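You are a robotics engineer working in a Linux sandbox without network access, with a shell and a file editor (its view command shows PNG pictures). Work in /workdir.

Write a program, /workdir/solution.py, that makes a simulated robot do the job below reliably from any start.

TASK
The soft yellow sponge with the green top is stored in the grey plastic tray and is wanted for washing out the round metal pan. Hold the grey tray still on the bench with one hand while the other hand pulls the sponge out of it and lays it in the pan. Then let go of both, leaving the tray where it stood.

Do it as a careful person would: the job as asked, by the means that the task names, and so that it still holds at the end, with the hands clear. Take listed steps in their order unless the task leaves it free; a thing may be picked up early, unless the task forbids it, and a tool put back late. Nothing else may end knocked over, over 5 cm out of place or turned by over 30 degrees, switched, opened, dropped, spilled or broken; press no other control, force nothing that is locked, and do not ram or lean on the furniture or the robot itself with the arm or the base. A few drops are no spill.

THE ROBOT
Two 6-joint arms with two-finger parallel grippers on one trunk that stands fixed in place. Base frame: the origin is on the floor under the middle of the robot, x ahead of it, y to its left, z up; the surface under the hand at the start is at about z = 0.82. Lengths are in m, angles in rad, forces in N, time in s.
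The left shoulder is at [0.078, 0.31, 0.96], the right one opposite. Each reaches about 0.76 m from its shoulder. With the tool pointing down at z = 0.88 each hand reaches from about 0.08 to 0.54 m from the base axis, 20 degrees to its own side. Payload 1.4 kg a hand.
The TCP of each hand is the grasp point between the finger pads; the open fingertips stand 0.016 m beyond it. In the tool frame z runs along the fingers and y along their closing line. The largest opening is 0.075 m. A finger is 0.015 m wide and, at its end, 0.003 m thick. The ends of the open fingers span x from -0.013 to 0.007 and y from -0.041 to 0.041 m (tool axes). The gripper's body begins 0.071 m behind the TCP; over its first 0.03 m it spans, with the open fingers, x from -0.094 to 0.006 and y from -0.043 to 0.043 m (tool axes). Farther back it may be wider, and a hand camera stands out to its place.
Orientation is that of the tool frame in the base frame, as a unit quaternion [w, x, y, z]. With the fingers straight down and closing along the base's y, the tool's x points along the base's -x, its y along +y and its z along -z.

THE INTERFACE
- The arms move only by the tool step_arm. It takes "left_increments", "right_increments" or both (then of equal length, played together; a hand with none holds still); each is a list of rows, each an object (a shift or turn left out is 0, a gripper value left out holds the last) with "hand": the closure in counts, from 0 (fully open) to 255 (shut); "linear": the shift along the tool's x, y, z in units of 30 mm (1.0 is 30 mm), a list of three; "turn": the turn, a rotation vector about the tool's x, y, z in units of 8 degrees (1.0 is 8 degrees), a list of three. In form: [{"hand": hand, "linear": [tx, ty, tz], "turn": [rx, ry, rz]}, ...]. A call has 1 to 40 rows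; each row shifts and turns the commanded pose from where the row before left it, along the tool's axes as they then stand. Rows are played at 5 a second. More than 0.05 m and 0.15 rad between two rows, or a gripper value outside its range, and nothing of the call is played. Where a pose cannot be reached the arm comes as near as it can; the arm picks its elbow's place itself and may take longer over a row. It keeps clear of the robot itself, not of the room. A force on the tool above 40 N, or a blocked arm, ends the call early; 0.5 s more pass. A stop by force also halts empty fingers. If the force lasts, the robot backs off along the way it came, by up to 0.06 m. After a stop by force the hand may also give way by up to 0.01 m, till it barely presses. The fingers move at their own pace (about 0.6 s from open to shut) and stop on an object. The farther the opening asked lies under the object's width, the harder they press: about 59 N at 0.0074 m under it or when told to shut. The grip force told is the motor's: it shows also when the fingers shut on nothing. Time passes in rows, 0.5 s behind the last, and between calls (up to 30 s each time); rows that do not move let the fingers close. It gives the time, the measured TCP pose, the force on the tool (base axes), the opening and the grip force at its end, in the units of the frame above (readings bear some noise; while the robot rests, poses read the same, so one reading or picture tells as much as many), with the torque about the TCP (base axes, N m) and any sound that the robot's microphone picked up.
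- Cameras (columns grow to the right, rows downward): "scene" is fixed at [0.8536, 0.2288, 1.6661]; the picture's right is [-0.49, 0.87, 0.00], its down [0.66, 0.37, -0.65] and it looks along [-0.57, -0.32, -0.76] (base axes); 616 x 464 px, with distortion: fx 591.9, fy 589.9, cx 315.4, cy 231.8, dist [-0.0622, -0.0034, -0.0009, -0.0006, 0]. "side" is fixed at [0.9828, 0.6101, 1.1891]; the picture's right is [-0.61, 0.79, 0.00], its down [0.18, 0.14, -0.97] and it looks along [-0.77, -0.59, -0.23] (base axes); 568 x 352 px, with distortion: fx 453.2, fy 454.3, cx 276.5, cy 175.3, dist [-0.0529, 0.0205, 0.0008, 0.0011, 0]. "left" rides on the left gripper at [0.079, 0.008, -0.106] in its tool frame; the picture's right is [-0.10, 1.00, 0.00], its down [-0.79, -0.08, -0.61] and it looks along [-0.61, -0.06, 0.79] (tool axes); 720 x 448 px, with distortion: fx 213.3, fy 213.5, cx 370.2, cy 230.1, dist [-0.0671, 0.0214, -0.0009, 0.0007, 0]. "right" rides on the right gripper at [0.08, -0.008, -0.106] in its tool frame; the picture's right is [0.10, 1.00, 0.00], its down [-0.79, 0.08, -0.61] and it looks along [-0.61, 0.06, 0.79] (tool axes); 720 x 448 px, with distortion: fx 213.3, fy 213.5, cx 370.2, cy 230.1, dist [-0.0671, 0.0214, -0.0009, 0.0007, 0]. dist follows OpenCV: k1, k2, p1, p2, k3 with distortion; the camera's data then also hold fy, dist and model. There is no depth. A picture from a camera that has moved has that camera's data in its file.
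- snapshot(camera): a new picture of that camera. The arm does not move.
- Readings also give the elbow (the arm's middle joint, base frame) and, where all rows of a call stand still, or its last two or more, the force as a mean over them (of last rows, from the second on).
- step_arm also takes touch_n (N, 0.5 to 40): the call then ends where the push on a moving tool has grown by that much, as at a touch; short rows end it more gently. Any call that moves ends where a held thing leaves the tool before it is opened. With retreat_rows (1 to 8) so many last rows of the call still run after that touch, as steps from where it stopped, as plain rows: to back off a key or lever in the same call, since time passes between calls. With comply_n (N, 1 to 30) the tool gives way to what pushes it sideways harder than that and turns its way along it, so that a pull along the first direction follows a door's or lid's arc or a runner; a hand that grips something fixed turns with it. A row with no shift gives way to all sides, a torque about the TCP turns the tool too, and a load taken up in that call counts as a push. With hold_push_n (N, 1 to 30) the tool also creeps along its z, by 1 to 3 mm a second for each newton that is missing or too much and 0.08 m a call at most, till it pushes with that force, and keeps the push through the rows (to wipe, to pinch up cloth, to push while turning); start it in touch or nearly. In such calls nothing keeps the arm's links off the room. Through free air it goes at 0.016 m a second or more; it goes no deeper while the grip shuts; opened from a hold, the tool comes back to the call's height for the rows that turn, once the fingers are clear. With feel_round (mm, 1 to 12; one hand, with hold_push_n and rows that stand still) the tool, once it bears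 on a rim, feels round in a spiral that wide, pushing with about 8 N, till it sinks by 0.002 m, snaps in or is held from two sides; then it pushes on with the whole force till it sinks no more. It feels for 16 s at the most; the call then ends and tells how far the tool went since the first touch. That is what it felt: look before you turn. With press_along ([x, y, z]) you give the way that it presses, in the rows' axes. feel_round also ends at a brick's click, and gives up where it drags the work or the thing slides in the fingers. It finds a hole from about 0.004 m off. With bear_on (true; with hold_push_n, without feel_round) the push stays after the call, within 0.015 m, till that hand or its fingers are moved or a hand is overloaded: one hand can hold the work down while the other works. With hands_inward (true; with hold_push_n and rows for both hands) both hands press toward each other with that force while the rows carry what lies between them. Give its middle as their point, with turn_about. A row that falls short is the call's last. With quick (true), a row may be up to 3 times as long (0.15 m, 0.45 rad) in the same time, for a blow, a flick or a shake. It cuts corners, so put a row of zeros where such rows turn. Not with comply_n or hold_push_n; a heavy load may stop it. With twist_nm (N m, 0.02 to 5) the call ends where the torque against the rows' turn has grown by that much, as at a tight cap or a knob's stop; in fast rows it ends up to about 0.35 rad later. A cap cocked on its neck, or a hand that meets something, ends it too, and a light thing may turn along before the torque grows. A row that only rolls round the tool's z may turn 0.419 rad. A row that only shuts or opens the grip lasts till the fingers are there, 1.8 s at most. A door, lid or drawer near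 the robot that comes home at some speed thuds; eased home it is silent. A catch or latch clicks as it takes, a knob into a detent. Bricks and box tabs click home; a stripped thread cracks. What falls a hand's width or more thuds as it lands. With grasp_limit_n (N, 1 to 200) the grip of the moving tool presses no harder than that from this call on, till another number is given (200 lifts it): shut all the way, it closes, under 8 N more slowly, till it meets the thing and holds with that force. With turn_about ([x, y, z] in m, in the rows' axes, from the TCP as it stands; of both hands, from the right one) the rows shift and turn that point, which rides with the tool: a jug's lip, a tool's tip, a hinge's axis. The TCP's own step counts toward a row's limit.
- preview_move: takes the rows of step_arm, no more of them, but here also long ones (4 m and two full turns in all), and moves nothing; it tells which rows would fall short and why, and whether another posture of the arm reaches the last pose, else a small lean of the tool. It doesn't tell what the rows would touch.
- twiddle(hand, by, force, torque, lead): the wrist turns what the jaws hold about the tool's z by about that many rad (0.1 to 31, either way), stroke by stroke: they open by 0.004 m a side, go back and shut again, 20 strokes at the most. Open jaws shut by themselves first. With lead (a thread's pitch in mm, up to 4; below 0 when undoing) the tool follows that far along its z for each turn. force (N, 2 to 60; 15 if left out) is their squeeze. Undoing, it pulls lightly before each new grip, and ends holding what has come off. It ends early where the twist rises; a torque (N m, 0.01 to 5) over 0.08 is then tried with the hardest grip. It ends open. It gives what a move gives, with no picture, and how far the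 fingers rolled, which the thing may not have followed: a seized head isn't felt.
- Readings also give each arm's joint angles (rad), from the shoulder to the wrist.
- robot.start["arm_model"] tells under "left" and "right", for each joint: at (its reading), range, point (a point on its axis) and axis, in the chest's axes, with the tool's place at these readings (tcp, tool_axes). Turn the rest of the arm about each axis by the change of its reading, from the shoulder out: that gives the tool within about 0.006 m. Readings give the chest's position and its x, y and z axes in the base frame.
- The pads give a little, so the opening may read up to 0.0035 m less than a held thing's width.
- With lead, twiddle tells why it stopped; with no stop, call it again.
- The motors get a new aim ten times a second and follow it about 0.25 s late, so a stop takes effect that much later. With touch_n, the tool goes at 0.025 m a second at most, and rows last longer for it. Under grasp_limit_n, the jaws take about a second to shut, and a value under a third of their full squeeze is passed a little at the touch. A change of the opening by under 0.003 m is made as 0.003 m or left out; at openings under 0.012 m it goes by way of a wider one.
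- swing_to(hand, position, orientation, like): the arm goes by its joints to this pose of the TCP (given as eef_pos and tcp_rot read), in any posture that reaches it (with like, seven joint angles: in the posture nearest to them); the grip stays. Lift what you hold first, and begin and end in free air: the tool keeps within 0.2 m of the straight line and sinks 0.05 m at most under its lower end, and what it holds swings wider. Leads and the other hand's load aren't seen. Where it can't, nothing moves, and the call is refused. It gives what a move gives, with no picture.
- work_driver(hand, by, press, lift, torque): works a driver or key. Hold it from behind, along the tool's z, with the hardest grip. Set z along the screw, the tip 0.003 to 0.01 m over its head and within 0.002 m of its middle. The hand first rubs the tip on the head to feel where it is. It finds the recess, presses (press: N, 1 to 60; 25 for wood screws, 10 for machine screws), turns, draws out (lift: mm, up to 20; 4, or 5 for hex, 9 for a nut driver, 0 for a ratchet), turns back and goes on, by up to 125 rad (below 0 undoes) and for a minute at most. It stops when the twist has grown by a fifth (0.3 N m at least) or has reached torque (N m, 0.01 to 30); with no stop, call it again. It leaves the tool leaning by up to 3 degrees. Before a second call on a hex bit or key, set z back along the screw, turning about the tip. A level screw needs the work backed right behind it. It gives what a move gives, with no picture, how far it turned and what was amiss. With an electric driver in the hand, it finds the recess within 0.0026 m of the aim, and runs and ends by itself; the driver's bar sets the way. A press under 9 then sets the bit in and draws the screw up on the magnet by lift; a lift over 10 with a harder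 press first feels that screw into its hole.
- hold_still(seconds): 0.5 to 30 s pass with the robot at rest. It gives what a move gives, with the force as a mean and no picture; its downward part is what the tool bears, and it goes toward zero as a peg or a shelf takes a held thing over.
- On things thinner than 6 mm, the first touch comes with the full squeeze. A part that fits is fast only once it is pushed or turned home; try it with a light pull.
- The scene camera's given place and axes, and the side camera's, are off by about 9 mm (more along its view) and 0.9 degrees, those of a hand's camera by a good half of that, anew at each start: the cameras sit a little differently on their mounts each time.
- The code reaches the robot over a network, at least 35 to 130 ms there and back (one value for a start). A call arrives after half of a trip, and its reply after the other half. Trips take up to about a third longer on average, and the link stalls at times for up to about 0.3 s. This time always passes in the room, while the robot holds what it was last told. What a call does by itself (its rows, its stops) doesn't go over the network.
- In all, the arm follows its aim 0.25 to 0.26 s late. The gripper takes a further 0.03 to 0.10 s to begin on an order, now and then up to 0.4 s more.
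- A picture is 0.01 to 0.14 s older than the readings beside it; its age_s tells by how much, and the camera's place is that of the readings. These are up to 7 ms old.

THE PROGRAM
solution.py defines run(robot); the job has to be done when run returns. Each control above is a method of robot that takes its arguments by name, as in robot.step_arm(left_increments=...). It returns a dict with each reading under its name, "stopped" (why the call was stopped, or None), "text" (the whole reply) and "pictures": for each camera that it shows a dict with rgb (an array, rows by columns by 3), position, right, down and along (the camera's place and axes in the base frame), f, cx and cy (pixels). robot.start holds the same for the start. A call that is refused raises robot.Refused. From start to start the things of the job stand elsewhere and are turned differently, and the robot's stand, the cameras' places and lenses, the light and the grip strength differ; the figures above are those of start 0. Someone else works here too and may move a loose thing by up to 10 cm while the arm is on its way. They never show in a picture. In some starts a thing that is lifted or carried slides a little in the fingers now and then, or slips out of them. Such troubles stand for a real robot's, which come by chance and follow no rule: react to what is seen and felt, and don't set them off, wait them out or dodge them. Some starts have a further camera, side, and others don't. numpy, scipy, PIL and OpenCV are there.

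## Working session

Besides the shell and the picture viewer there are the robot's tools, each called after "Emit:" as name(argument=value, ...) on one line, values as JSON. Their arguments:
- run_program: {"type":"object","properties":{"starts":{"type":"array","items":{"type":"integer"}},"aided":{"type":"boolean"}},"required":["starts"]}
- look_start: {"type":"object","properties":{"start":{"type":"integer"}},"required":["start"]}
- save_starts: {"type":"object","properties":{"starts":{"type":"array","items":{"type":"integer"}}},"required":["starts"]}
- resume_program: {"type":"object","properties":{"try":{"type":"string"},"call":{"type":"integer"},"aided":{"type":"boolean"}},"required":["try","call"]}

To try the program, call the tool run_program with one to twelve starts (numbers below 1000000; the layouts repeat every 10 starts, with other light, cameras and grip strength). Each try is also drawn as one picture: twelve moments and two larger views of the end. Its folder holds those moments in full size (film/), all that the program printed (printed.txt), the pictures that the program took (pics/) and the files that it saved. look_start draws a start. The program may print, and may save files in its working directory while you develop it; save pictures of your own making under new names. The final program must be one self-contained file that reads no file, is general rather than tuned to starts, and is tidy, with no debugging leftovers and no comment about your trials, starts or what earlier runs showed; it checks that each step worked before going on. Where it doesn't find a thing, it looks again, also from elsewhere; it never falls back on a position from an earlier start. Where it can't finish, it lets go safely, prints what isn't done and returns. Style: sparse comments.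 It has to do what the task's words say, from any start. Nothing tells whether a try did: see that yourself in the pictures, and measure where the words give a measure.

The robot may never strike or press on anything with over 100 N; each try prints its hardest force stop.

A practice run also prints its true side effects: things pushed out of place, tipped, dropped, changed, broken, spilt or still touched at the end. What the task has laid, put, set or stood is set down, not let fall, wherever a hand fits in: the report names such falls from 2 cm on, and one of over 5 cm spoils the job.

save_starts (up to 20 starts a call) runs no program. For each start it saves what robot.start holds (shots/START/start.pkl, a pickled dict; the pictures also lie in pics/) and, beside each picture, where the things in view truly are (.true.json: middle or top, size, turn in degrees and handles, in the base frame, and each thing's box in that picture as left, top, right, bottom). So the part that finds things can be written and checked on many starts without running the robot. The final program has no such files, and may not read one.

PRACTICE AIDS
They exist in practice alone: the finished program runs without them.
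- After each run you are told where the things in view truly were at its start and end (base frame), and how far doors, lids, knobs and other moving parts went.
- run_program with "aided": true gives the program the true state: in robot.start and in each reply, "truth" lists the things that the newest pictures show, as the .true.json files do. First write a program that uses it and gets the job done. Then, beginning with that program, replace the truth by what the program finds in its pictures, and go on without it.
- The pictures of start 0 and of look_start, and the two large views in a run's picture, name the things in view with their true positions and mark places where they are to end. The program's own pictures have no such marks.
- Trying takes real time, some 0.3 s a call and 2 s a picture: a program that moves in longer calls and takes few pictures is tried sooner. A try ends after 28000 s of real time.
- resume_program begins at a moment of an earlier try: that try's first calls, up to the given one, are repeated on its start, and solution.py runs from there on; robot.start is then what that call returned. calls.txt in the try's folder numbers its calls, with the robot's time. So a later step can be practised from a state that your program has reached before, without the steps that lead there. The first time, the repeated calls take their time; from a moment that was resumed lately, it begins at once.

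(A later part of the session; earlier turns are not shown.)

Emit:
run_program(starts=[2,3,4,5,6,7], aided=true)

```text
start 2: the program ran to its end; ended at 30 s after 18 calls; force stops 0; side effects: tray is still touched; picture: runs/010_start2/film.png
truly, at the start (base frame, m): parts tray middle [0.397, 0.07, 0.84], turned 0.0 degrees; sponge middle [0.398, 0.07, 0.84]; soil pan middle [0.4, -0.136, 0.845], turned 137.0 degrees; battery cell middle [0.557, -0.27, 0.852], turned -70.0 degrees; circuit board middle [0.592, -0.15, 0.828], turned -89.0 degrees; circuit board middle [0.592, -0.05, 0.828], turned -90.0 degrees; red servo horn middle [0.593, 0.296, 0.863], turned to 50.0 degrees (shut -80.0, open 80.0); servo middle [0.59, 0.31, 0.838], turned -96.0 degrees; circuit board middle [0.592, 0.05, 0.828], turned -92.0 degrees; board programmer flash key middle [0.692, -0.175, 0.865], slid to -0.0 (shut 0.0, open 0.003); blue servo horn middle [0.587, 0.215, 0.863], turned to -40.0 degrees (shut -80.0, open 80.0); servo middle [0.59, 0.23, 0.838], turned -86.0 degrees; battery cell middle [0.557, -0.45, 0.852], turned -70.0 degrees; board programmer safety lid middle [0.713, -0.052, 0.876], turned to -0.0 degrees (shut 0.0, open 100.0); gear motor middle [0.62, 0.674, 0.839], turned -82.0 degrees
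truly, at the end (base frame, m): parts tray middle [0.395, 0.071, 0.84], turned 1.0 degrees; sponge middle [0.396, 0.079, 0.84]; soil pan middle [0.4, -0.136, 0.845], turned 137.0 degrees; circuit board middle [0.592, -0.05, 0.828], turned -90.0 degrees; circuit board middle [0.592, 0.05, 0.828], turned -92.0 degrees; circuit board middle [0.592, -0.15, 0.828], turned -89.0 degrees; blue servo horn middle [0.587, 0.215, 0.863], turned to -40.0 degrees (shut -80.0, open 80.0); servo middle [0.59, 0.23, 0.838], turned -86.0 degrees; battery cell middle [0.557, -0.27, 0.852], turned -70.0 degrees; red servo horn middle [0.593, 0.296, 0.863], turned to 50.0 degrees (shut -80.0, open 80.0); servo middle [0.59, 0.31, 0.838], turned -96.0 degrees; board programmer safety lid middle [0.713, -0.052, 0.876], turned to -0.0 degrees (shut 0.0, open 100.0); board programmer flash key middle [0.692, -0.175, 0.865], slid to -0.0 (shut 0.0, open 0.003); servo tester dial middle [0.7, 0.14, 0.882], turned to 0.0 degrees (shut 0.0, open 120.0); board programmer firmware dial middle [0.742, -0.156, 0.872], turned to 0.0 degrees (shut 0.0, open 120.0); cell tester contact arm middle [0.724, -0.3, 0.935], turned to 110.0 degrees (shut 0.0, open 110.0)
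truly, parts that move: red servo horn turns from -80 (shut) to 80 (open) degrees: 50 at the start, 50 to 50 on the way, 50 at the end; board programmer flash key slides from 0 (shut) to 3 (open) mm: -0 at the start, -0 to -0 on the way, -0 at the end; blue servo horn turns from -80 (shut) to 80 (open) degrees: -40 at the start, -40 to -40 on the way, -40 at the end; board programmer safety lid turns from 0 (shut) to 100 (open) degrees: -0 at the start, -0 to -0 on the way, -0 at the end; servo tester dial turns from 0 (shut) to 120 (open) degrees: 0 at the start, 0 to 0 on the way, 0 at the end; board programmer firmware dial turns from 0 (shut) to 120 (open) degrees: 0 at the start, 0 to 0 on the way, 0 at the end; cell tester contact arm turns from 0 (shut) to 110 (open) degrees: 110 at the start, 110 to 110 on the way, 110 at the end
the hands cannot both get at the tray

start 3: the program ran to its end; ended at 64 s after 43 calls; force stops 0; side effects: none; picture: runs/010_start3/film.png
truly, at the start (base frame, m): parts tray middle [0.43, 0.103, 0.84], turned 0.0 degrees; sponge middle [0.431, 0.103, 0.84]; soil pan middle [0.401, -0.177, 0.845], turned 103.0 degrees; battery cell middle [0.59, -0.237, 0.852], turned -70.0 degrees; circuit board middle [0.592, -0.15, 0.828], turned -89.0 degrees; circuit board middle [0.592, -0.05, 0.828], turned -90.0 degrees; red servo horn middle [0.593, 0.296, 0.863], turned to 50.0 degrees (shut -80.0, open 80.0); servo middle [0.59, 0.31, 0.838], turned -96.0 degrees; blue servo horn middle [0.587, 0.215, 0.863], turned to -40.0 degrees (shut -80.0, open 80.0); circuit board middle [0.592, 0.05, 0.828], turned -92.0 degrees; servo middle [0.59, 0.23, 0.838], turned -86.0 degrees; battery cell middle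 [0.59, -0.417, 0.852], turned -70.0 degrees; board programmer flash key middle [0.692, -0.175, 0.865], slid to -0.0 (shut 0.0, open 0.003); gear motor middle [0.62, 0.674, 0.839], turned -82.0 degrees
truly, at the end (base frame, m): parts tray middle [0.431, 0.103, 0.84], turned 0.0 degrees; sponge middle [0.395, -0.179, 0.84]; soil pan middle [0.401, -0.177, 0.845], turned 103.0 degrees; battery cell middle [0.59, -0.237, 0.852], turned -70.0 degrees; circuit board middle [0.592, -0.15, 0.828], turned -89.0 degrees; blue servo horn middle [0.587, 0.215, 0.863], turned to -40.0 degrees (shut -80.0, open 80.0); servo middle [0.59, 0.23, 0.838], turned -86.0 degrees; circuit board middle [0.592, -0.05, 0.828], turned -90.0 degrees; circuit board middle [0.592, 0.05, 0.828], turned -92.0 degrees; red servo horn middle [0.593, 0.296, 0.863], turned to 50.0 degrees (shut -80.0, open 80.0); servo middle [0.59, 0.31, 0.838], turned -96.0 degrees; board programmer flash key middle [0.692, -0.175, 0.865], slid to -0.0 (shut 0.0, open 0.003); battery cell middle [0.59, -0.417, 0.852], turned -70.0 degrees; servo tester dial middle [0.7, 0.14, 0.882], turned to 0.0 degrees (shut 0.0, open 120.0); board programmer safety lid middle [0.713, -0.052, 0.876], turned to -0.0 degrees (shut 0.0, open 100.0); cell tester contact arm middle [0.724, -0.3, 0.935], turned to 110.0 degrees (shut 0.0, open 110.0)
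truly, parts that move: red servo horn turns from -80 (shut) to 80 (open) degrees: 50 at the start, 50 to 50 on the way, 50 at the end; blue servo horn turns from -80 (shut) to 80 (open) degrees: -40 at the start, -40 to -40 on the way, -40 at the end; board programmer flash key slides from 0 (shut) to 3 (open) mm: -0 at the start, -0 to -0 on the way, -0 at the end; board programmer safety lid turns from 0 (shut) to 100 (open) degrees: -0 at the start, -0 to -0 on the way, -0 at the end; servo tester dial turns from 0 (shut) to 120 (open) degrees: 0 at the start, 0 to 0 on the way, 0 at the end; board programmer firmware dial turns from 0 (shut) to 120 (open) degrees: 0 at the start, 0 to 0 on the way, 0 at the end; cell tester contact arm turns from 0 (shut) to 110 (open) degrees: 110 at the start, 110 to 110 on the way, 110 at the end

start 4: the program ran to its end; ended at 66 s after 41 calls; force stops 0; side effects: none; picture: runs/010_start4/film.png
truly, at the start (base frame, m): parts tray middle [0.384, 0.02, 0.84], turned 0.0 degrees; sponge middle [0.384, 0.02, 0.84]; soil pan middle [0.442, -0.183, 0.845], turned -119.0 degrees; battery cell middle [0.544, -0.32, 0.852], turned -70.0 degrees; circuit board middle [0.592, -0.2, 0.828], turned -89.0 degrees; circuit board middle [0.592, -0.1, 0.828], turned -90.0 degrees; battery cell middle [0.544, -0.5, 0.852], turned -70.0 degrees; red servo horn middle [0.593, 0.246, 0.863], turned to 50.0 degrees (shut -80.0, open 80.0); servo middle [0.59, 0.26, 0.838], turned -96.0 degrees; board programmer flash key middle [0.692, -0.225, 0.865], slid to -0.0 (shut 0.0, open 0.003); first gear motor shaft middle [0.626, 0.575, 0.839], turned to -0.0 degrees (shut 0.0, open 360.0); circuit board middle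 [0.592, 0.0, 0.828], turned -92.0 degrees; blue servo horn middle [0.587, 0.165, 0.863], turned to -40.0 degrees (shut -80.0, open 80.0); gear motor middle [0.62, 0.624, 0.839], turned -82.0 degrees; servo middle [0.59, 0.18, 0.838], turned -86.0 degrees; cell tester contact arm middle [0.724, -0.35, 0.935], turned to 110.0 degrees (shut 0.0, open 110.0)
truly, at the end (base frame, m): parts tray middle [0.383, 0.02, 0.84], turned 0.0 degrees; sponge middle [0.443, -0.177, 0.84]; soil pan middle [0.442, -0.183, 0.845], turned -119.0 degrees; circuit board middle [0.592, -0.2, 0.828], turned -89.0 degrees; battery cell middle [0.544, -0.32, 0.852], turned -70.0 degrees; circuit board middle [0.592, -0.1, 0.828], turned -90.0 degrees; board programmer flash key middle [0.692, -0.225, 0.865], slid to -0.0 (shut 0.0, open 0.003); circuit board middle [0.592, 0.0, 0.828], turned -92.0 degrees; board programmer safety lid middle [0.713, -0.102, 0.876], turned to -0.0 degrees (shut 0.0, open 100.0); board programmer firmware dial middle [0.742, -0.206, 0.872], turned to 0.0 degrees (shut 0.0, open 120.0); blue servo horn middle [0.587, 0.165, 0.863], turned to -40.0 degrees (shut -80.0, open 80.0); cell tester contact arm middle [0.724, -0.35, 0.935], turned to 110.0 degrees (shut 0.0, open 110.0); servo middle [0.59, 0.18, 0.838], turned -86.0 degrees; battery cell middle [0.544, -0.5, 0.852], turned -70.0 degrees; red servo horn middle [0.593, 0.246, 0.863], turned to 50.0 degrees (shut -80.0, open 80.0); cell tester test key middle [0.702, -0.43, 0.867], slid to -0.0 (shut 0.0, open 0.003)
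truly, parts that move: red servo horn turns from -80 (shut) to 80 (open) degrees: 50 at the start, 50 to 50 on the way, 50 at the end; board programmer flash key slides from 0 (shut) to 3 (open) mm: -0 at the start, -0 to -0 on the way, -0 at the end; first gear motor shaft turns from 0 (shut) to 360 (open) degrees: -0 at the start, -0 to -0 on the way, -0 at the end; blue servo horn turns from -80 (shut) to 80 (open) degrees: -40 at the start, -40 to -40 on the way, -40 at the end; cell tester contact arm turns from 0 (shut) to 110 (open) degrees: 110 at the start, 110 to 110 on the way, 110 at the end; board programmer safety lid turns from 0 (shut) to 100 (open) degrees: -0 at the start, -0 to -0 on the way, -0 at the end; board programmer firmware dial turns from 0 (shut) to 120 (open) degrees: 0 at the start, 0 to 0 on the way, 0 at the end; servo tester dial turns from 0 (shut) to 120 (open) degrees: 0 at the start, 0 to 0 on the way, 0 at the end

start 5: the program ran to its end; ended at 68 s after 43 calls; force stops 0; side effects: none; picture: runs/010_start5/film.png
truly, at the start (base frame, m): parts tray middle [0.377, 0.12, 0.84], turned 0.0 degrees; sponge middle [0.378, 0.12, 0.84]; soil pan middle [0.393, -0.18, 0.845], turned 80.0 degrees; battery cell middle [0.537, -0.22, 0.852], turned -70.0 degrees; circuit board middle [0.592, -0.1, 0.828], turned -89.0 degrees; red servo horn middle [0.593, 0.346, 0.863], turned to 50.0 degrees (shut -80.0, open 80.0); servo middle [0.59, 0.36, 0.838], turned -96.0 degrees; circuit board middle [0.592, 0.0, 0.828], turned -90.0 degrees; battery cell middle [0.537, -0.4, 0.852], turned -70.0 degrees; blue servo horn middle [0.587, 0.265, 0.863], turned to -40.0 degrees (shut -80.0, open 80.0); servo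 middle [0.59, 0.28, 0.838], turned -86.0 degrees; board programmer flash key middle [0.692, -0.125, 0.865], slid to -0.0 (shut 0.0, open 0.003); circuit board middle [0.592, 0.1, 0.828], turned -92.0 degrees; cell tester contact arm middle [0.724, -0.25, 0.935], turned to 110.0 degrees (shut 0.0, open 110.0)
truly, at the end (base frame, m): parts tray middle [0.378, 0.123, 0.84], turned 0.0 degrees; sponge middle [0.391, -0.182, 0.84]; soil pan middle [0.393, -0.18, 0.845], turned 80.0 degrees; battery cell middle [0.537, -0.22, 0.852], turned -70.0 degrees; circuit board middle [0.592, -0.1, 0.828], turned -89.0 degrees; battery cell middle [0.537, -0.4, 0.852], turned -70.0 degrees; blue servo horn middle [0.587, 0.265, 0.863], turned to -40.0 degrees (shut -80.0, open 80.0); circuit board middle [0.592, 0.1, 0.828], turned -92.0 degrees; servo middle [0.59, 0.28, 0.838], turned -86.0 degrees; circuit board middle [0.592, 0.0, 0.828], turned -90.0 degrees; board programmer flash key middle [0.692, -0.125, 0.865], slid to -0.0 (shut 0.0, open 0.003); red servo horn middle [0.593, 0.346, 0.863], turned to 50.0 degrees (shut -80.0, open 80.0); servo middle [0.59, 0.36, 0.838], turned -96.0 degrees; cell tester contact arm middle [0.724, -0.25, 0.935], turned to 110.0 degrees (shut 0.0, open 110.0); cell tester test key middle [0.702, -0.33, 0.867], slid to -0.0 (shut 0.0, open 0.003); board programmer firmware dial middle [0.742, -0.106, 0.872], turned to 0.0 degrees (shut 0.0, open 120.0)
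truly, parts that move: red servo horn turns from -80 (shut) to 80 (open) degrees: 50 at the start, 50 to 50 on the way, 50 at the end; blue servo horn turns from -80 (shut) to 80 (open) degrees: -40 at the start, -40 to -40 on the way, -40 at the end; board programmer flash key slides from 0 (shut) to 3 (open) mm: -0 at the start, -0 to -0 on the way, -0 at the end; cell tester contact arm turns from 0 (shut) to 110 (open) degrees: 110 at the start, 110 to 110 on the way, 110 at the end; board programmer safety lid turns from 0 (shut) to 100 (open) degrees: -0 at the start, -0 to -0 on the way, -0 at the end; servo tester dial turns from 0 (shut) to 120 (open) degrees: 0 at the start, 0 to 0 on the way, 0 at the end; board programmer firmware dial turns from 0 (shut) to 120 (open) degrees: 0 at the start, 0 to 0 on the way, 0 at the end; cell tester test key slides from 0 (shut) to 3 (open) mm: -0 at the start, -0 to -0 on the way, -0 at the end

start 6: the program ran to its end; ended at 62 s after 41 calls; force stops 0; side effects: none; picture: runs/010_start6/film.png
truly, at the start (base frame, m): parts tray middle [0.431, 0.07, 0.84], turned 0.0 degrees; sponge middle [0.432, 0.07, 0.84]; soil pan middle [0.436, -0.21, 0.845], turned 39.0 degrees; battery cell middle [0.591, -0.27, 0.852], turned -70.0 degrees; red servo horn middle [0.643, 0.296, 0.863], turned to 50.0 degrees (shut -80.0, open 80.0); circuit board middle [0.642, -0.15, 0.828], turned -89.0 degrees; servo middle [0.64, 0.31, 0.838], turned -96.0 degrees; circuit board middle [0.642, -0.05, 0.828], turned -90.0 degrees; blue servo horn middle [0.637, 0.215, 0.863], turned to -40.0 degrees (shut -80.0, open 80.0); servo middle [0.64, 0.23, 0.838], turned -86.0 degrees; battery cell middle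 [0.591, -0.45, 0.852], turned -70.0 degrees
truly, at the end (base frame, m): parts tray middle [0.432, 0.072, 0.84], turned 0.0 degrees; sponge middle [0.432, -0.211, 0.84]; soil pan middle [0.436, -0.21, 0.845], turned 39.0 degrees; battery cell middle [0.591, -0.27, 0.852], turned -70.0 degrees; circuit board middle [0.642, -0.15, 0.828], turned -89.0 degrees; blue servo horn middle [0.637, 0.215, 0.863], turned to -40.0 degrees (shut -80.0, open 80.0); circuit board middle [0.642, -0.05, 0.828], turned -90.0 degrees; circuit board middle [0.642, 0.05, 0.828], turned -92.0 degrees; servo middle [0.64, 0.23, 0.838], turned -86.0 degrees; battery cell middle [0.591, -0.45, 0.852], turned -70.0 degrees; board programmer flash key middle [0.742, -0.175, 0.865], slid to -0.0 (shut 0.0, open 0.003); red servo horn middle [0.643, 0.296, 0.863], turned to 50.0 degrees (shut -80.0, open 80.0); servo middle [0.64, 0.31, 0.838], turned -96.0 degrees; cell tester contact arm middle [0.774, -0.3, 0.935], turned to 110.0 degrees (shut 0.0, open 110.0); cell tester test key middle [0.752, -0.38, 0.867], slid to -0.0 (shut 0.0, open 0.003); board programmer firmware dial middle [0.792, -0.156, 0.872], turned to 0.0 degrees (shut 0.0, open 120.0)
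truly, parts that move: red servo horn turns from -80 (shut) to 80 (open) degrees: 50 at the start, 50 to 50 on the way, 50 at the end; blue servo horn turns from -80 (shut) to 80 (open) degrees: -40 at the start, -40 to -40 on the way, -40 at the end; board programmer safety lid turns from 0 (shut) to 100 (open) degrees: -0 at the start, -0 to -0 on the way, -0 at the end; board programmer flash key slides from 0 (shut) to 3 (open) mm: -0 at the start, -0 to -0 on the way, -0 at the end; servo tester dial turns from 0 (shut) to 120 (open) degrees: 0 at the start, 0 to 0 on the way, 0 at the end; board programmer firmware dial turns from 0 (shut) to 120 (open) degrees: 0 at the start, 0 to 0 on the way, 0 at the end; cell tester contact arm turns from 0 (shut) to 110 (open) degrees: 110 at the start, 110 to 110 on the way, 110 at the end; cell tester test key slides from 0 (shut) to 3 (open) mm: -0 at the start, -0 to -0 on the way, -0 at the end

start 7: the program ran to its end; ended at 59 s after 36 calls; force stops 0; side effects: none; picture: runs/010_start7/film.png
truly, at the start (base frame, m): parts tray middle [0.405, 0.02, 0.84], turned 0.0 degrees; sponge middle [0.405, 0.02, 0.84]; soil pan middle [0.421, -0.223, 0.845], turned 119.0 degrees; battery cell middle [0.565, -0.32, 0.852], turned -70.0 degrees; blue servo horn middle [0.587, 0.165, 0.863], turned to -40.0 degrees (shut -80.0, open 80.0); circuit board middle [0.592, -0.2, 0.828], turned -89.0 degrees; servo middle [0.59, 0.18, 0.838], turned -86.0 degrees; circuit board middle [0.592, 0.0, 0.828], turned -92.0 degrees; circuit board middle [0.592, -0.1, 0.828], turned -90.0 degrees; red servo horn middle [0.593, 0.246, 0.863], turned to 50.0 degrees (shut -80.0, open 80.0); servo middle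 [0.59, 0.26, 0.838], turned -96.0 degrees; board programmer flash key middle [0.692, -0.225, 0.865], slid to -0.0 (shut 0.0, open 0.003); servo tester dial middle [0.7, 0.09, 0.882], turned to 0.0 degrees (shut 0.0, open 120.0)
truly, at the end (base frame, m): parts tray middle [0.403, 0.019, 0.84], turned -1.0 degrees; sponge middle [0.417, -0.222, 0.84]; soil pan middle [0.421, -0.223, 0.845], turned 119.0 degrees; battery cell middle [0.565, -0.32, 0.852], turned -70.0 degrees; circuit board middle [0.592, -0.2, 0.828], turned -89.0 degrees; circuit board middle [0.592, -0.1, 0.828], turned -90.0 degrees; board programmer flash key middle [0.692, -0.225, 0.865], slid to -0.0 (shut 0.0, open 0.003); circuit board middle [0.592, 0.0, 0.828], turned -92.0 degrees; blue servo horn middle [0.587, 0.165, 0.863], turned to -40.0 degrees (shut -80.0, open 80.0); servo middle [0.59, 0.18, 0.838], turned -86.0 degrees; battery cell middle [0.565, -0.5, 0.852], turned -70.0 degrees; board programmer safety lid middle [0.713, -0.102, 0.876], turned to -0.0 degrees (shut 0.0, open 100.0); cell tester contact arm middle [0.724, -0.35, 0.935], turned to 110.0 degrees (shut 0.0, open 110.0); board programmer firmware dial middle [0.742, -0.206, 0.872], turned to 0.0 degrees (shut 0.0, open 120.0); red servo horn middle [0.593, 0.246, 0.863], turned to 50.0 degrees (shut -80.0, open 80.0); servo middle [0.59, 0.26, 0.838], turned -96.0 degrees
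truly, parts that move: blue servo horn turns from -80 (shut) to 80 (open) degrees: -40 at the start, -40 to -40 on the way, -40 at the end; red servo horn turns from -80 (shut) to 80 (open) degrees: 50 at the start, 50 to 50 on the way, 50 at the end; board programmer flash key slides from 0 (shut) to 3 (open) mm: -0 at the start, -0 to -0 on the way, -0 at the end; servo tester dial turns from 0 (shut) to 120 (open) degrees: 0 at the start, 0 to 0 on the way, 0 at the end; board programmer safety lid turns from 0 (shut) to 100 (open) degrees: -0 at the start, -0 to -0 on the way, -0 at the end; board programmer firmware dial turns from 0 (shut) to 120 (open) degrees: 0 at the start, 0 to 0 on the way, 0 at the end; cell tester contact arm turns from 0 (shut) to 110 (open) degrees: 110 at the start, 110 to 110 on the way, 110 at the end
```

```bash
cd /workdir; for f in runs/010_start*/notes.txt; do echo $f; grep -E "TRUTH|TEXT|setback|^at" $f | tail -n +4 | cut -c1-130; done
```

```text
runs/010_start2/notes.txt
at left [-0.6  0.2  0.3] [-0.1  0.2  0. ] F [0.1 1.  2.1] w 20.9 0.1
   TRUTH parts tray [395.  71. 840.] 1.0 0 
   TRUTH sponge [396.  79. 840.]   0.856
at left [-1.5  1.3 -2.1] [0.1 0.4 0.4] F [-0.3 -0.5  2.1] w 3.7 9.5
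at left [-1.5  1.3 -2.1] [0.1 0.4 0.4] F [-0.1 -1.3  1.3] w 3.7 9.0
setback the hands cannot both get at the tray
runs/010_start3/notes.txt
at left [-2.4 -1.   0. ] [ 0.1  0.2 -0.3] F [0.3 0.7 2.2] w 20.5 0.1
at left [-1.5 -1.2  0. ] [-0.3 -0.2 -0.1] F [-1.9  0.   1.2] w 3.9 7.7
at left [-1.5 -1.2  0. ] [-0.3 -0.2 -0.1] F [-2.3  1.   0.1] w 3.9 8.1
at right [3.  1.9 1.2] [ 0.8 -0.6 -0.1] F [ 0.  -0.3  1.1] w 75.0 0.1
   TRUTH sponge [430. 107. 840.]   0.857
at right [ 2.4  3.  -0.5] [ 0.8 -0.5 -0.1] F [-2.4 -1.8  1.2] w 49.5 4.4
   TRUTH sponge [434.  93. 892.]   0.911
at right [ 1.2  3.7 -1.9] [ 0.7 -0.2 -0.1] F [ 3.1  4.7 -1.4] w 46.2 4.2
   TRUTH sponge [384. -90. 909.]   0.927
   TRUTH sponge [ 399. -175.  913.]   0.93
   TRUTH sponge [ 397. -177.  896.]   0.914
   TRUTH sponge [ 399. -177.  901.]   0.918
   TRUTH sponge [ 399. -175.  901.]   0.918
   TRUTH sponge [ 397. -178.  841.]   0.858
at right [-1.7 -0.9 -1.4] [-0.3 -0.  -0.2] F [-0.6 -0.3  2.5] w 46.2 4.5
   TRUTH sponge [ 395. -179.  840.]   0.856
runs/010_start4/notes.txt
at left [-1.3  0.2 -1.7] [0.3 0.5 0.2] F [0.  1.2 2.3] w 20.7 0.0
at left [-0.9  0.1 -2.3] [-0.   0.6  0.2] F [-0.8  0.3  1.3] w 3.8 8.3
at left [-0.9  0.1 -2.3] [-0.   0.6  0.2] F [0.  1.7 1.6] w 3.8 9.1
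at right [ 0.2  0.3 -1.6] [0.1 0.3 0.1] F [ 0.5 -0.7  2.6] w 75.0 0.1
   TRUTH sponge [384.  22. 840.]   0.857
at right [-1.   1.5 -3.8] [0.3 0.5 0.1] F [-0.9 -1.4  0.4] w 52.8 4.2
   TRUTH sponge [390.  10. 898.]   0.915
at right [1.1 4.3 0.3] [ 0.7 -0.   0.4] F [ 1.1  2.1 -0.3] w 51.2 4.4
   TRUTH sponge [ 441. -117.  907.]   0.924
   TRUTH sponge [ 438. -179.  907.]   0.924
   TRUTH sponge [ 440. -183.  898.]   0.915
   TRUTH sponge [ 441. -184.  843.]   0.861
at right [ 1.2 -0.7  0.8] [-0.1 -0.3 -0.1] F [-0.4 -0.1  2.1] w 51.2 4.6
   TRUTH sponge [ 442. -181.  842.]   0.859
   TRUTH sponge [ 443. -177.  840.]   0.856
runs/010_start5/notes.txt
at left [-2.1  2.4 -2.6] [0.6 0.2 0.3] F [-0.6 -0.3  2.1] w 20.9 0.0
   TRUTH parts tray [377. 123. 840.] 0.0 0 
at left [-2.2  1.9 -3.6] [0.3 0.3 0.2] F [-1.5  1.7  2.2] w 3.9 8.1
at left [-2.2  1.9 -3.6] [0.3 0.3 0.2] F [-1.5  0.3  1.5] w 3.9 8.8
   TRUTH sponge [378. 122. 840.]   0.856
at right [1.  0.1 5.4] [ 0.1 -0.1  0. ] F [ 0.7 -0.5  1.8] w 75.0 0.1
   TRUTH sponge [378. 124. 841.]   0.858
at right [ 0.2 -0.2  1.4] [ 0.1  0.2 -0.3] F [-3.3 -5.5 -0.5] w 51.5 4.3
   TRUTH sponge [379. 107. 893.]   0.91
at right [-3.4 -0.6 -1.2] [-0.3  0.6 -0.3] F [ 2.1  4.2 -0.2] w 51.5 4.3
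   TRUTH sponge [404. -87. 909.]   0.926
   TRUTH sponge [ 388. -178.  914.]   0.932
   TRUTH sponge [ 387. -184.  898.]   0.914
   TRUTH sponge [ 389. -184.  907.]   0.924
   TRUTH sponge [ 389. -182.  899.]   0.916
   TRUTH sponge [ 391. -182.  845.]   0.862
at right [1.3 0.1 0.2] [ 0.1  0.2 -0.1] F [-1.1  0.1  2.1] w 51.5 4.3
   TRUTH sponge [ 391. -182.  840.]   0.856
runs/010_start6/notes.txt
at left [-0.3  1.4 -1.7] [0.7 0.7 0.1] F [-0.1  0.4  2.5] w 20.5 0.1
at left [ 0.6  1.1 -1.9] [0.3 0.3 0. ] F [ 0.5 -1.3  1.6] w 3.8 8.1
at left [ 0.6  1.1 -2. ] [0.3 0.3 0. ] F [ 1.  -0.9  1.6] w 3.8 8.7
   TRUTH parts tray [432.  72. 840.] 0.0 0 
at right [ 1.6 -0.9  1.4] [ 0.2 -0.4 -0.1] F [ 1.3 -0.6  1.8] w 75.0 0.0
   TRUTH sponge [432.  73. 841.]   0.857
at right [ 1.1 -1.  -2.3] [-0.2 -0.5 -0.3] F [0.5 1.3 1.4] w 50.8 5.3
   TRUTH sponge [434.  55. 892.]   0.909
at right [-2.2 -2.1 -5.9] [-0.8  0.9 -0.3] F [ 1.6  0.6 -1.7] w 50.6 4.5
   TRUTH sponge [ 442. -131.  907.]   0.925
   TRUTH sponge [ 432. -212.  909.]   0.927
   TRUTH sponge [ 431. -212.  898.]   0.915
   TRUTH sponge [ 435. -209.  900.]   0.917
   TRUTH sponge [ 431. -212.  900.]   0.917
   TRUTH sponge [ 431. -211.  842.]   0.86
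at right [-1.4  0.2  0.1] [0.  0.2 0.1] F [0.1 0.  1.4] w 50.6 4.4
   TRUTH sponge [ 432. -211.  840.]   0.856
runs/010_start7/notes.txt
at left [-0.3 -0.4 -0.1] [-0.2 -0.1 -0.1] F [-0.4 -0.3  2.2] w 20.8 0.1
   TRUTH parts tray [403.  20. 840.] 0.0 0 
at left [-1.3 -0.7 -1.8] [ 0.1  0.1 -0.4] F [-0.4  0.   1.6] w 4.0 7.9
at left [-1.2 -0.5 -1.8] [ 0.   0.  -0.3] F [-1.7  2.   0.6] w 4.0 10.2
at right [1.5 0.9 3.2] [ 0.3 -0.5  0.3] F [-0.4 -0.1  2.7] w 74.9 0.0
at right [1.4 0.7 2.6] [ 0.3 -0.5  0.3] F [0.5 1.1 1.5] w 49.8 5.5
   TRUTH sponge [408.   7. 893.]   0.91
at right [0.7 2.1 2. ] [ 0.4 -0.   0.5] F [-0.2  0.4 -1.7] w 49.8 4.4
   TRUTH sponge [ 421. -117.  906.]   0.923
   TRUTH sponge [ 421. -218.  913.]   0.931
   TRUTH sponge [ 418. -222.  902.]   0.919
   TRUTH sponge [ 417. -223.  845.]   0.862
at right [-0.9 -0.2 -0.3] [ 0.3  0.5 -0.3] F [0.1 1.3 1.4] w 49.8 4.4
   TRUTH sponge [ 417. -222.  840.]   0.856
```

```bash
cd /workdir && wc -l src/*.py && cat tmp/build.sh && cat src/a_vision.py
```

```text
  323 src/a_vision.py
  214 src/b_robot.py
  101 src/c_job.py
  210 src/d_flow.py
  104 src/z_debug.py
  952 total
cd /workdir; if [ "$1" = final ]; then cat src/[a-d]_*.py | python tmp/strip.py > solution.py; else cat src/[a-d]_*.py src/z_debug.py > solution.py; fi; python -c "import solution" && wc -l solution.py
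import itertools

import cv2
import numpy as np
from scipy.spatial import cKDTree
from scipy.spatial.transform import Rotation

BENCH = 0.82
TRAY = np.array([0.075, 0.055])
TRAY_RIM, TRAY_WALL, TRAY_FLOOR = 0.040, 0.003, 0.004
SPONGE = np.array([0.047, 0.0325])
SPONGE_HEIGHT, SPONGE_CORNER, SCOURER = 0.033, 0.008, 0.0075
PAN_RADIUS, PAN_RIM, PAN_FLOOR = 0.074, 0.050, 0.003
UP = np.array([0.0, 0.0, 1.0])
GREEN, PLAIN, LIGHT = 0, 1, 2


def turn(vector):
    return Rotation.from_rotvec(vector).as_matrix()


def turn_between(a, b):
    return Rotation.from_matrix(b @ a.T).as_rotvec()


def wrap(angle, period=np.pi):
    return (angle + period / 2) % period - period / 2


class Pose:
    """A place and axes: of a hand its TCP, of a thing the middle of its underside."""

    def __init__(self, at, axes, score=0.0):
        self.at, self.axes, self.score = np.array(at, float), axes, score

    @property
    def yaw(self):
        return np.arctan2(self.axes[1, 0], self.axes[0, 0])

    def place(self, points):
        return np.asarray(points) @ self.axes.T + self.at

    def local(self, points):
        return (np.asarray(points) - self.at) @ self.axes

    def carry(self, other):
        return Pose(self.place(other.at), self.axes @ other.axes)

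    def relative(self, other):
        return Pose(self.local(other.at), self.axes.T @ other.axes)

    def moved(self, shift, rotation=(0, 0, 0)):
        return Pose(self.at + shift, turn(rotation) @ self.axes)

    def way_to(self, other):
        return other.at - self.at, turn_between(self.axes, other.axes)


def level(x, y, z=BENCH, yaw=0.0):
    return Pose([x, y, z], turn(UP * yaw))


class View:
    """A picture with its lens, and maps of how green, how unlike wood and how light it is."""

    def __init__(self, picture):
        self.eye = np.array(picture["position"], float)
        self.axes = Rotation.from_matrix([picture[k] for k in ("right", "down", "along")]).as_matrix()
        self.focal = np.array([picture["f"], picture.get("fy", picture["f"])])
        self.centre = np.array([picture["cx"], picture["cy"]])
        self.dist = np.array(picture.get("dist", np.zeros(5)), float)
        self.rgb = cv2.GaussianBlur(picture["rgb"].astype(np.float32), (0, 0), 0.8)
        r, g, b = np.log(self.rgb + 10).transpose(2, 0, 1)
        light = (r + g + b) / 3
        warm = (r - b > np.percentile(r - b, 65)) & (r > np.percentile(r, 55))
        gr, gb = g - r - np.median((g - r)[warm]), g - b - np.median((g - b)[warm])
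        light -= np.median(light[warm])
        self.green = np.minimum(gr - 0.22, gb + 0.50)
        plain = np.clip((gr - gb) / 0.6, 0, 1) - 0.35 * np.clip(light, -1.2, 0)
        self.cues = np.stack([np.clip(self.green / 0.3, 0, 1), plain, light]).astype(np.float32)
        self.hidden = np.zeros(r.shape, np.uint8)

    def project(self, points):
        local = (np.asarray(points) - self.eye) @ self.axes.T
        depth = np.maximum(local[..., 2], 1e-3)
        x, y = np.clip(local[..., 0] / depth, -3, 3), np.clip(local[..., 1] / depth, -3, 3)
        k1, k2, p1, p2, k3 = self.dist
        r = x * x + y * y
        near = np.minimum(r, 4.0)
        gain = 1 + near * (k1 + near * (k2 + near * k3))
        u = x * gain + 2 * p1 * x * y + p2 * (r + 2 * x * x)
        v = y * gain + 2 * p2 * x * y + p1 * (r + 2 * y * y)
        return np.stack([u, v], -1) * self.focal + self.centre

    def rays(self, pixels):
        lens = np.array([[self.focal[0], 0, self.centre[0]], [0, self.focal[1], self.centre[1]], [0, 0, 1]])
        flat = cv2.undistortPoints(np.asarray(pixels, float).reshape(-1, 1, 2), lens, self.dist)[:, 0]
        return np.c_[flat, np.ones(len(flat))] @ self.axes

    def on_plane(self, pixels, z):
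        rays = self.rays(pixels)
        return self.eye + rays * ((z - self.eye[2]) / np.minimum(rays[:, 2:], -1e-3))

    def visible(self, pixels):
        h, w = self.hidden.shape
        u, v = np.rint(pixels[..., 0]).astype(int), np.rint(pixels[..., 1]).astype(int)
        inside = (u > 1) & (u < w - 2) & (v > 1) & (v < h - 2)
        return inside & (self.hidden[np.clip(v, 0, h - 1), np.clip(u, 0, w - 1)] == 0)

    def sample(self, cue, pixels):
        _, h, w = self.cues.shape
        u, v = np.clip(pixels[..., 0], 0, w - 1.001), np.clip(pixels[..., 1], 0, h - 1.001)
        i, j = v.astype(int), u.astype(int)
        a, b, c = v - i, u - j, self.cues
        return ((1 - a) * ((1 - b) * c[cue, i, j] + b * c[cue, i, j + 1])
                + a * ((1 - b) * c[cue, i + 1, j] + b * c[cue, i + 1, j + 1]))

    def hide(self, corners, margin=3):
        hull = cv2.convexHull(np.rint(self.project(corners)).astype(np.int32))
        cv2.fillConvexPoly(self.hidden, hull, 1)
        cv2.polylines(self.hidden, [hull], True, 1, 2 * margin)


def outline(half, corner, spacing):
    """Points and outward normals round a rectangle with rounded corners."""
    points, normals = [], []
    for k in range(4):
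        axes = turn(UP * k * np.pi / 2)
        a, b = (half[k % 2] - corner, half[1 - k % 2] - corner)
        n = int(round(2 * b / spacing))
        for s in ((np.arange(n) + 0.5) / max(n, 1) * 2 - 1) * b:
            points.append(axes @ [a + corner, s, 0])
            normals.append(axes[:, 0])
        n = int(round(corner * np.pi / 2 / spacing))
        for s in (np.arange(n) + 0.5) / max(n, 1) * np.pi / 2:
            normal = np.array([np.cos(s), np.sin(s), 0])
            points.append(axes @ ([a, b, 0] + corner * normal))
            normals.append(axes @ normal)
    return np.array(points), np.array(normals)


# A model lists the edges seen from an eye in the thing's frame: points, directions along
# the edges, directions across them in which the cue falls, and the cue.

def edges(points, normals, cue):
    return points, np.cross(UP, normals), normals, np.full(len(points), cue)


def facing(points, normals, eye):
    return np.sum(normals * (eye - points), axis=1) > 0


SPONGE_OUTLINE = outline(SPONGE, SPONGE_CORNER, 0.004)
TRAY_OUTLINE = outline(TRAY, 0.0, 0.006)
TRAY_INLINE = outline(TRAY - TRAY_WALL, 0.0, 0.008)
PAN_OUTLINE = outline([PAN_RADIUS] * 2, PAN_RADIUS, 0.005)


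def sponge_model(eye):
    points, normals = SPONGE_OUTLINE
    drop = SCOURER * facing(points, normals, eye)
    return edges(points + np.outer(SPONGE_HEIGHT - drop, UP), normals, GREEN)


def ends_model(eye):
    """The two ends of the sponge, which keep their shape in a grip."""
    model = sponge_model(eye)
    return [column[np.abs(model[0][:, 0]) > SPONGE[0] - 0.012] for column in model]


def tray_model(eye):
    points, normals = TRAY_OUTLINE
    parts = [edges(points + np.outer(TRAY_RIM * ~facing(points, normals, eye), UP), normals, PLAIN),
             edges(TRAY_INLINE[0] + TRAY_RIM * UP, -TRAY_INLINE[1], LIGHT)]
    for sx, sy in itertools.product((-1, 1), repeat=2):
        end, side = sx * eye[0] > TRAY[0], sy * eye[1] > TRAY[1]
        if end != side:
            post = np.array([[sx * TRAY[0], sy * TRAY[1], z] for z in np.linspace(0.006, 0.034, 5)])
            across = [0, sy, 0] if end else [sx, 0, 0]
            parts.append((post, np.tile(UP, (5, 1)), np.tile(across, (5, 1)), np.full(5, PLAIN)))
    return [np.concatenate(column) for column in zip(*parts)]


def stored_model(sponge):
    """The edges of a sponge at this pose in the tray that the tray's walls do not hide."""
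    def model(eye):
        points, along, across, cue = sponge_model(sponge.local(eye))
        points = sponge.place(points)
        crossing = points + (eye - points) * (TRAY_RIM - points[:, 2:]) / (eye[2] - points[:, 2:])
        shown = np.all(np.abs(crossing[:, :2]) < TRAY - 1.5 * TRAY_WALL, axis=1)
        return points[shown], along[shown] @ sponge.axes.T, across[shown] @ sponge.axes.T, cue[shown]
    return model


def filled_model(sponge):
    return lambda eye: [np.concatenate(column) for column in zip(tray_model(eye), stored_model(sponge)(eye))]


def pan_model(eye):
    return edges(PAN_OUTLINE[0] + PAN_RIM * UP, PAN_OUTLINE[1], PLAIN)


def trace(view, thing, model, reach):
    """Looks across each model edge for the picture's edge, up to reach pixels away."""
    points, along, across, cue = model(thing.local(view.eye))
    pixels = view.project(thing.place(points))
    normals = (view.project(thing.place(points + 1e-4 * along)) - pixels) @ [[0, 1], [-1, 0]]
    normals /= np.linalg.norm(normals, axis=1, keepdims=True) + 1e-12
    outward = view.project(thing.place(points + 1e-4 * across)) - pixels
    normals *= np.where(np.sum(normals * outward, axis=1, keepdims=True) < 0, -1, 1)
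    steps = np.arange(-reach - 1, reach + 1.1, 0.5)
    lines = pixels[:, None] + steps[:, None] * normals[:, None]
    profile, clear = view.sample(cue[:, None], lines), view.visible(lines)
    fall = (profile[:, :-4] - profile[:, 4:]) * (clear[:, :-4] & clear[:, 4:])
    steps = steps[2:-2]
    best = np.argmax(fall * np.exp(-0.5 * (steps / reach) ** 2), axis=1)
    peak = np.maximum(fall, 0) ** 2 * (np.abs(steps - steps[best, None]) <= 1.5) + 1e-12
    offsets = peak @ steps / peak.sum(axis=1) * (fall.max(axis=1) > 0.02)
    seen = view.visible(pixels)
    strength = np.clip(fall[np.arange(len(best)), best] / 0.2, 0, 1) * seen
    return points, pixels, normals, offsets, strength, seen


def refine(view, model, guess, spread, reaches=(8, 6, 4, 3, 2, 2)):
    """Fits a pose to the edges; spread is the doubt in its three shifts and three turns."""
    def posed(change):
        return Pose(guess.at + change[:3], turn(change[3:]) @ guess.axes)

    change, spread = np.zeros(6), np.array(spread, float) + 1e-7
    for reach in reaches:
        points, pixels, normals, offsets, strength, _ = trace(view, posed(change), model, reach)
        slopes = np.stack([np.sum((view.project(posed(change + d).place(points)) - pixels) * normals, axis=1)
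                           for d in np.eye(6) * 1e-5], axis=1) / 1e-5
        step = np.zeros(6)
        for scale in (1.0, 0.5, 0.3):
            weight = 0.3 * strength ** 2 / (1 + ((offsets - slopes @ step) / (scale * reach)) ** 2) ** 2
            step = np.linalg.solve(slopes.T @ (weight[:, None] * slopes) + np.diag(spread ** -2),
                                   slopes.T @ (weight * offsets) - change / spread ** 2)
        change = change + step
    thing = posed(change)
    *_, offsets, strength, seen = trace(view, thing, model, 3)
    thing.score = np.sum(strength * (np.abs(offsets) < 1.5)) / max(seen.sum(), 0.45 * len(seen), 12)
    return thing


def sweep(view, model, guess, reach, yaws=(0.0,), heights=(0.0,), step=0.006, keep=3):
    """The best few poses of a coarse search round a guess."""
    span = np.arange(-reach, reach + 1e-9, step)
    shifts = np.array(list(itertools.product(span, span, heights)))
    found = []
    for yaw in yaws:
        thing = Pose(guess.at, turn(UP * yaw) @ guess.axes)
        points, _, across, cue = (column[::2] for column in model(thing.local(view.eye)))
        across = across * np.where(cue == LIGHT, 0.5, 1.0)[:, None]
        inner, outer = (view.project(thing.place(points + s * step * across) + shifts[:, None]) for s in (-0.7, 0.7))
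        seen = view.visible(inner) & view.visible(outer)
        fall = np.clip(view.sample(cue, inner) - view.sample(cue, outer), -0.2, 0.4) * seen
        scores = fall.sum(axis=1) / np.maximum(seen.sum(axis=1), 0.6 * len(points))
        found += [Pose(guess.at + shifts[i], thing.axes, scores[i]) for i in np.argsort(-scores)[:12 * keep]]
    best = []
    for thing in sorted(found, key=lambda t: -t.score):
        if all(np.linalg.norm(thing.at - t.at) > 2.5 * step or abs(wrap(thing.yaw - t.yaw)) > 0.3 for t in best):
            best.append(thing)
    return best[:keep]


def green_patches(view, z):
    """Level sponge poses, with their undersides at z, for the green patches of about its size."""
    mask = cv2.morphologyEx((view.green > 0.13).astype(np.uint8), cv2.MORPH_OPEN, np.ones((3, 3)))
    patches = []
    for contour in cv2.findContours(mask, cv2.RETR_EXTERNAL, cv2.CHAIN_APPROX_NONE)[0]:
        if cv2.contourArea(contour) < 150:
            continue
        flat = view.on_plane(contour[:, 0], z + SPONGE_HEIGHT - SCOURER / 2)[:, :2].astype(np.float32)
        (x, y), (a, b), angle = cv2.minAreaRect(flat)
        if 0.04 < max(a, b) < 0.16 and 0.025 < min(a, b) < 0.11:
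            patch = level(x, y, z, wrap(np.radians(angle + 90 * (b > a))))
            patch.size = np.array([max(a, b), min(a, b)])
            patches.append(patch)
    return patches


def greenness(view, sponge):
    """The share of the sponge's top that is an even green, which tells it from circuit boards."""
    grid = np.array(list(itertools.product(np.linspace(-0.85, 0.85, 17), np.linspace(-0.8, 0.8, 11)))) * SPONGE
    pixels = view.project(sponge.place(np.c_[grid, np.full(len(grid), SPONGE_HEIGHT)]))
    seen = view.visible(pixels)
    return np.sum((view.sample(GREEN, pixels) > 0.4) & seen) / max(seen.sum(), 40)


FINGER_TIP, FINGER_FRONT, OPEN = 0.016, 0.006, 0.075
FINGER_Z = [0.016, 0.0, -0.020, -0.035, -0.047]
FINGER_BACK = [-0.008, -0.021, -0.040, -0.061, -0.096]
FINGER_THICKNESS = [0.003, 0.0055, 0.011, 0.018, 0.025]


def finger_section(z):
    """The x of a finger's back and its thickness at this z of the tool frame."""
    depth = -np.array(FINGER_Z)
    return np.interp(-z, depth, FINGER_BACK), np.interp(-z, depth, FINGER_THICKNESS)


# The open fingers' outline as their camera sees it: z, and the y of the inner and the outer edge.
FINGER_OUTLINE = np.array([[-0.026, 0.0403, 0.0501], [-0.013, 0.0390, 0.0446],
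                           [0.0, 0.0382, 0.0422], [0.013, 0.0382, 0.0399]])


def fingers_model(eye):
    z = np.linspace(0.013, -0.026, 20)
    inner, outer = (np.interp(z, FINGER_OUTLINE[:, 0], FINGER_OUTLINE[:, k]) for k in (1, 2))
    parts = []
    for side in (-1, 1):
        for x, y, inward in ((finger_section(z)[0], inner, side), (FINGER_FRONT + 0 * z, outer, -side)):
            points = np.c_[x, side * y, z]
            parts.append((points, np.gradient(points, axis=0) * 400, np.tile([0, inward, 0], (len(z), 1))))
        tip = np.array([[0.0047, side * (OPEN / 2 + 0.0015), FINGER_TIP]] * 6)
        parts.append((tip, np.tile([0, 1, 0], (6, 1)), np.tile(-UP, (6, 1))))
    points, along, across = (np.concatenate(column) for column in zip(*parts))
    return points, along, across, np.full(len(points), LIGHT)


def best(poses):
    return max(poses, key=lambda pose: pose.score, default=Pose(np.zeros(3), np.eye(3)))
```

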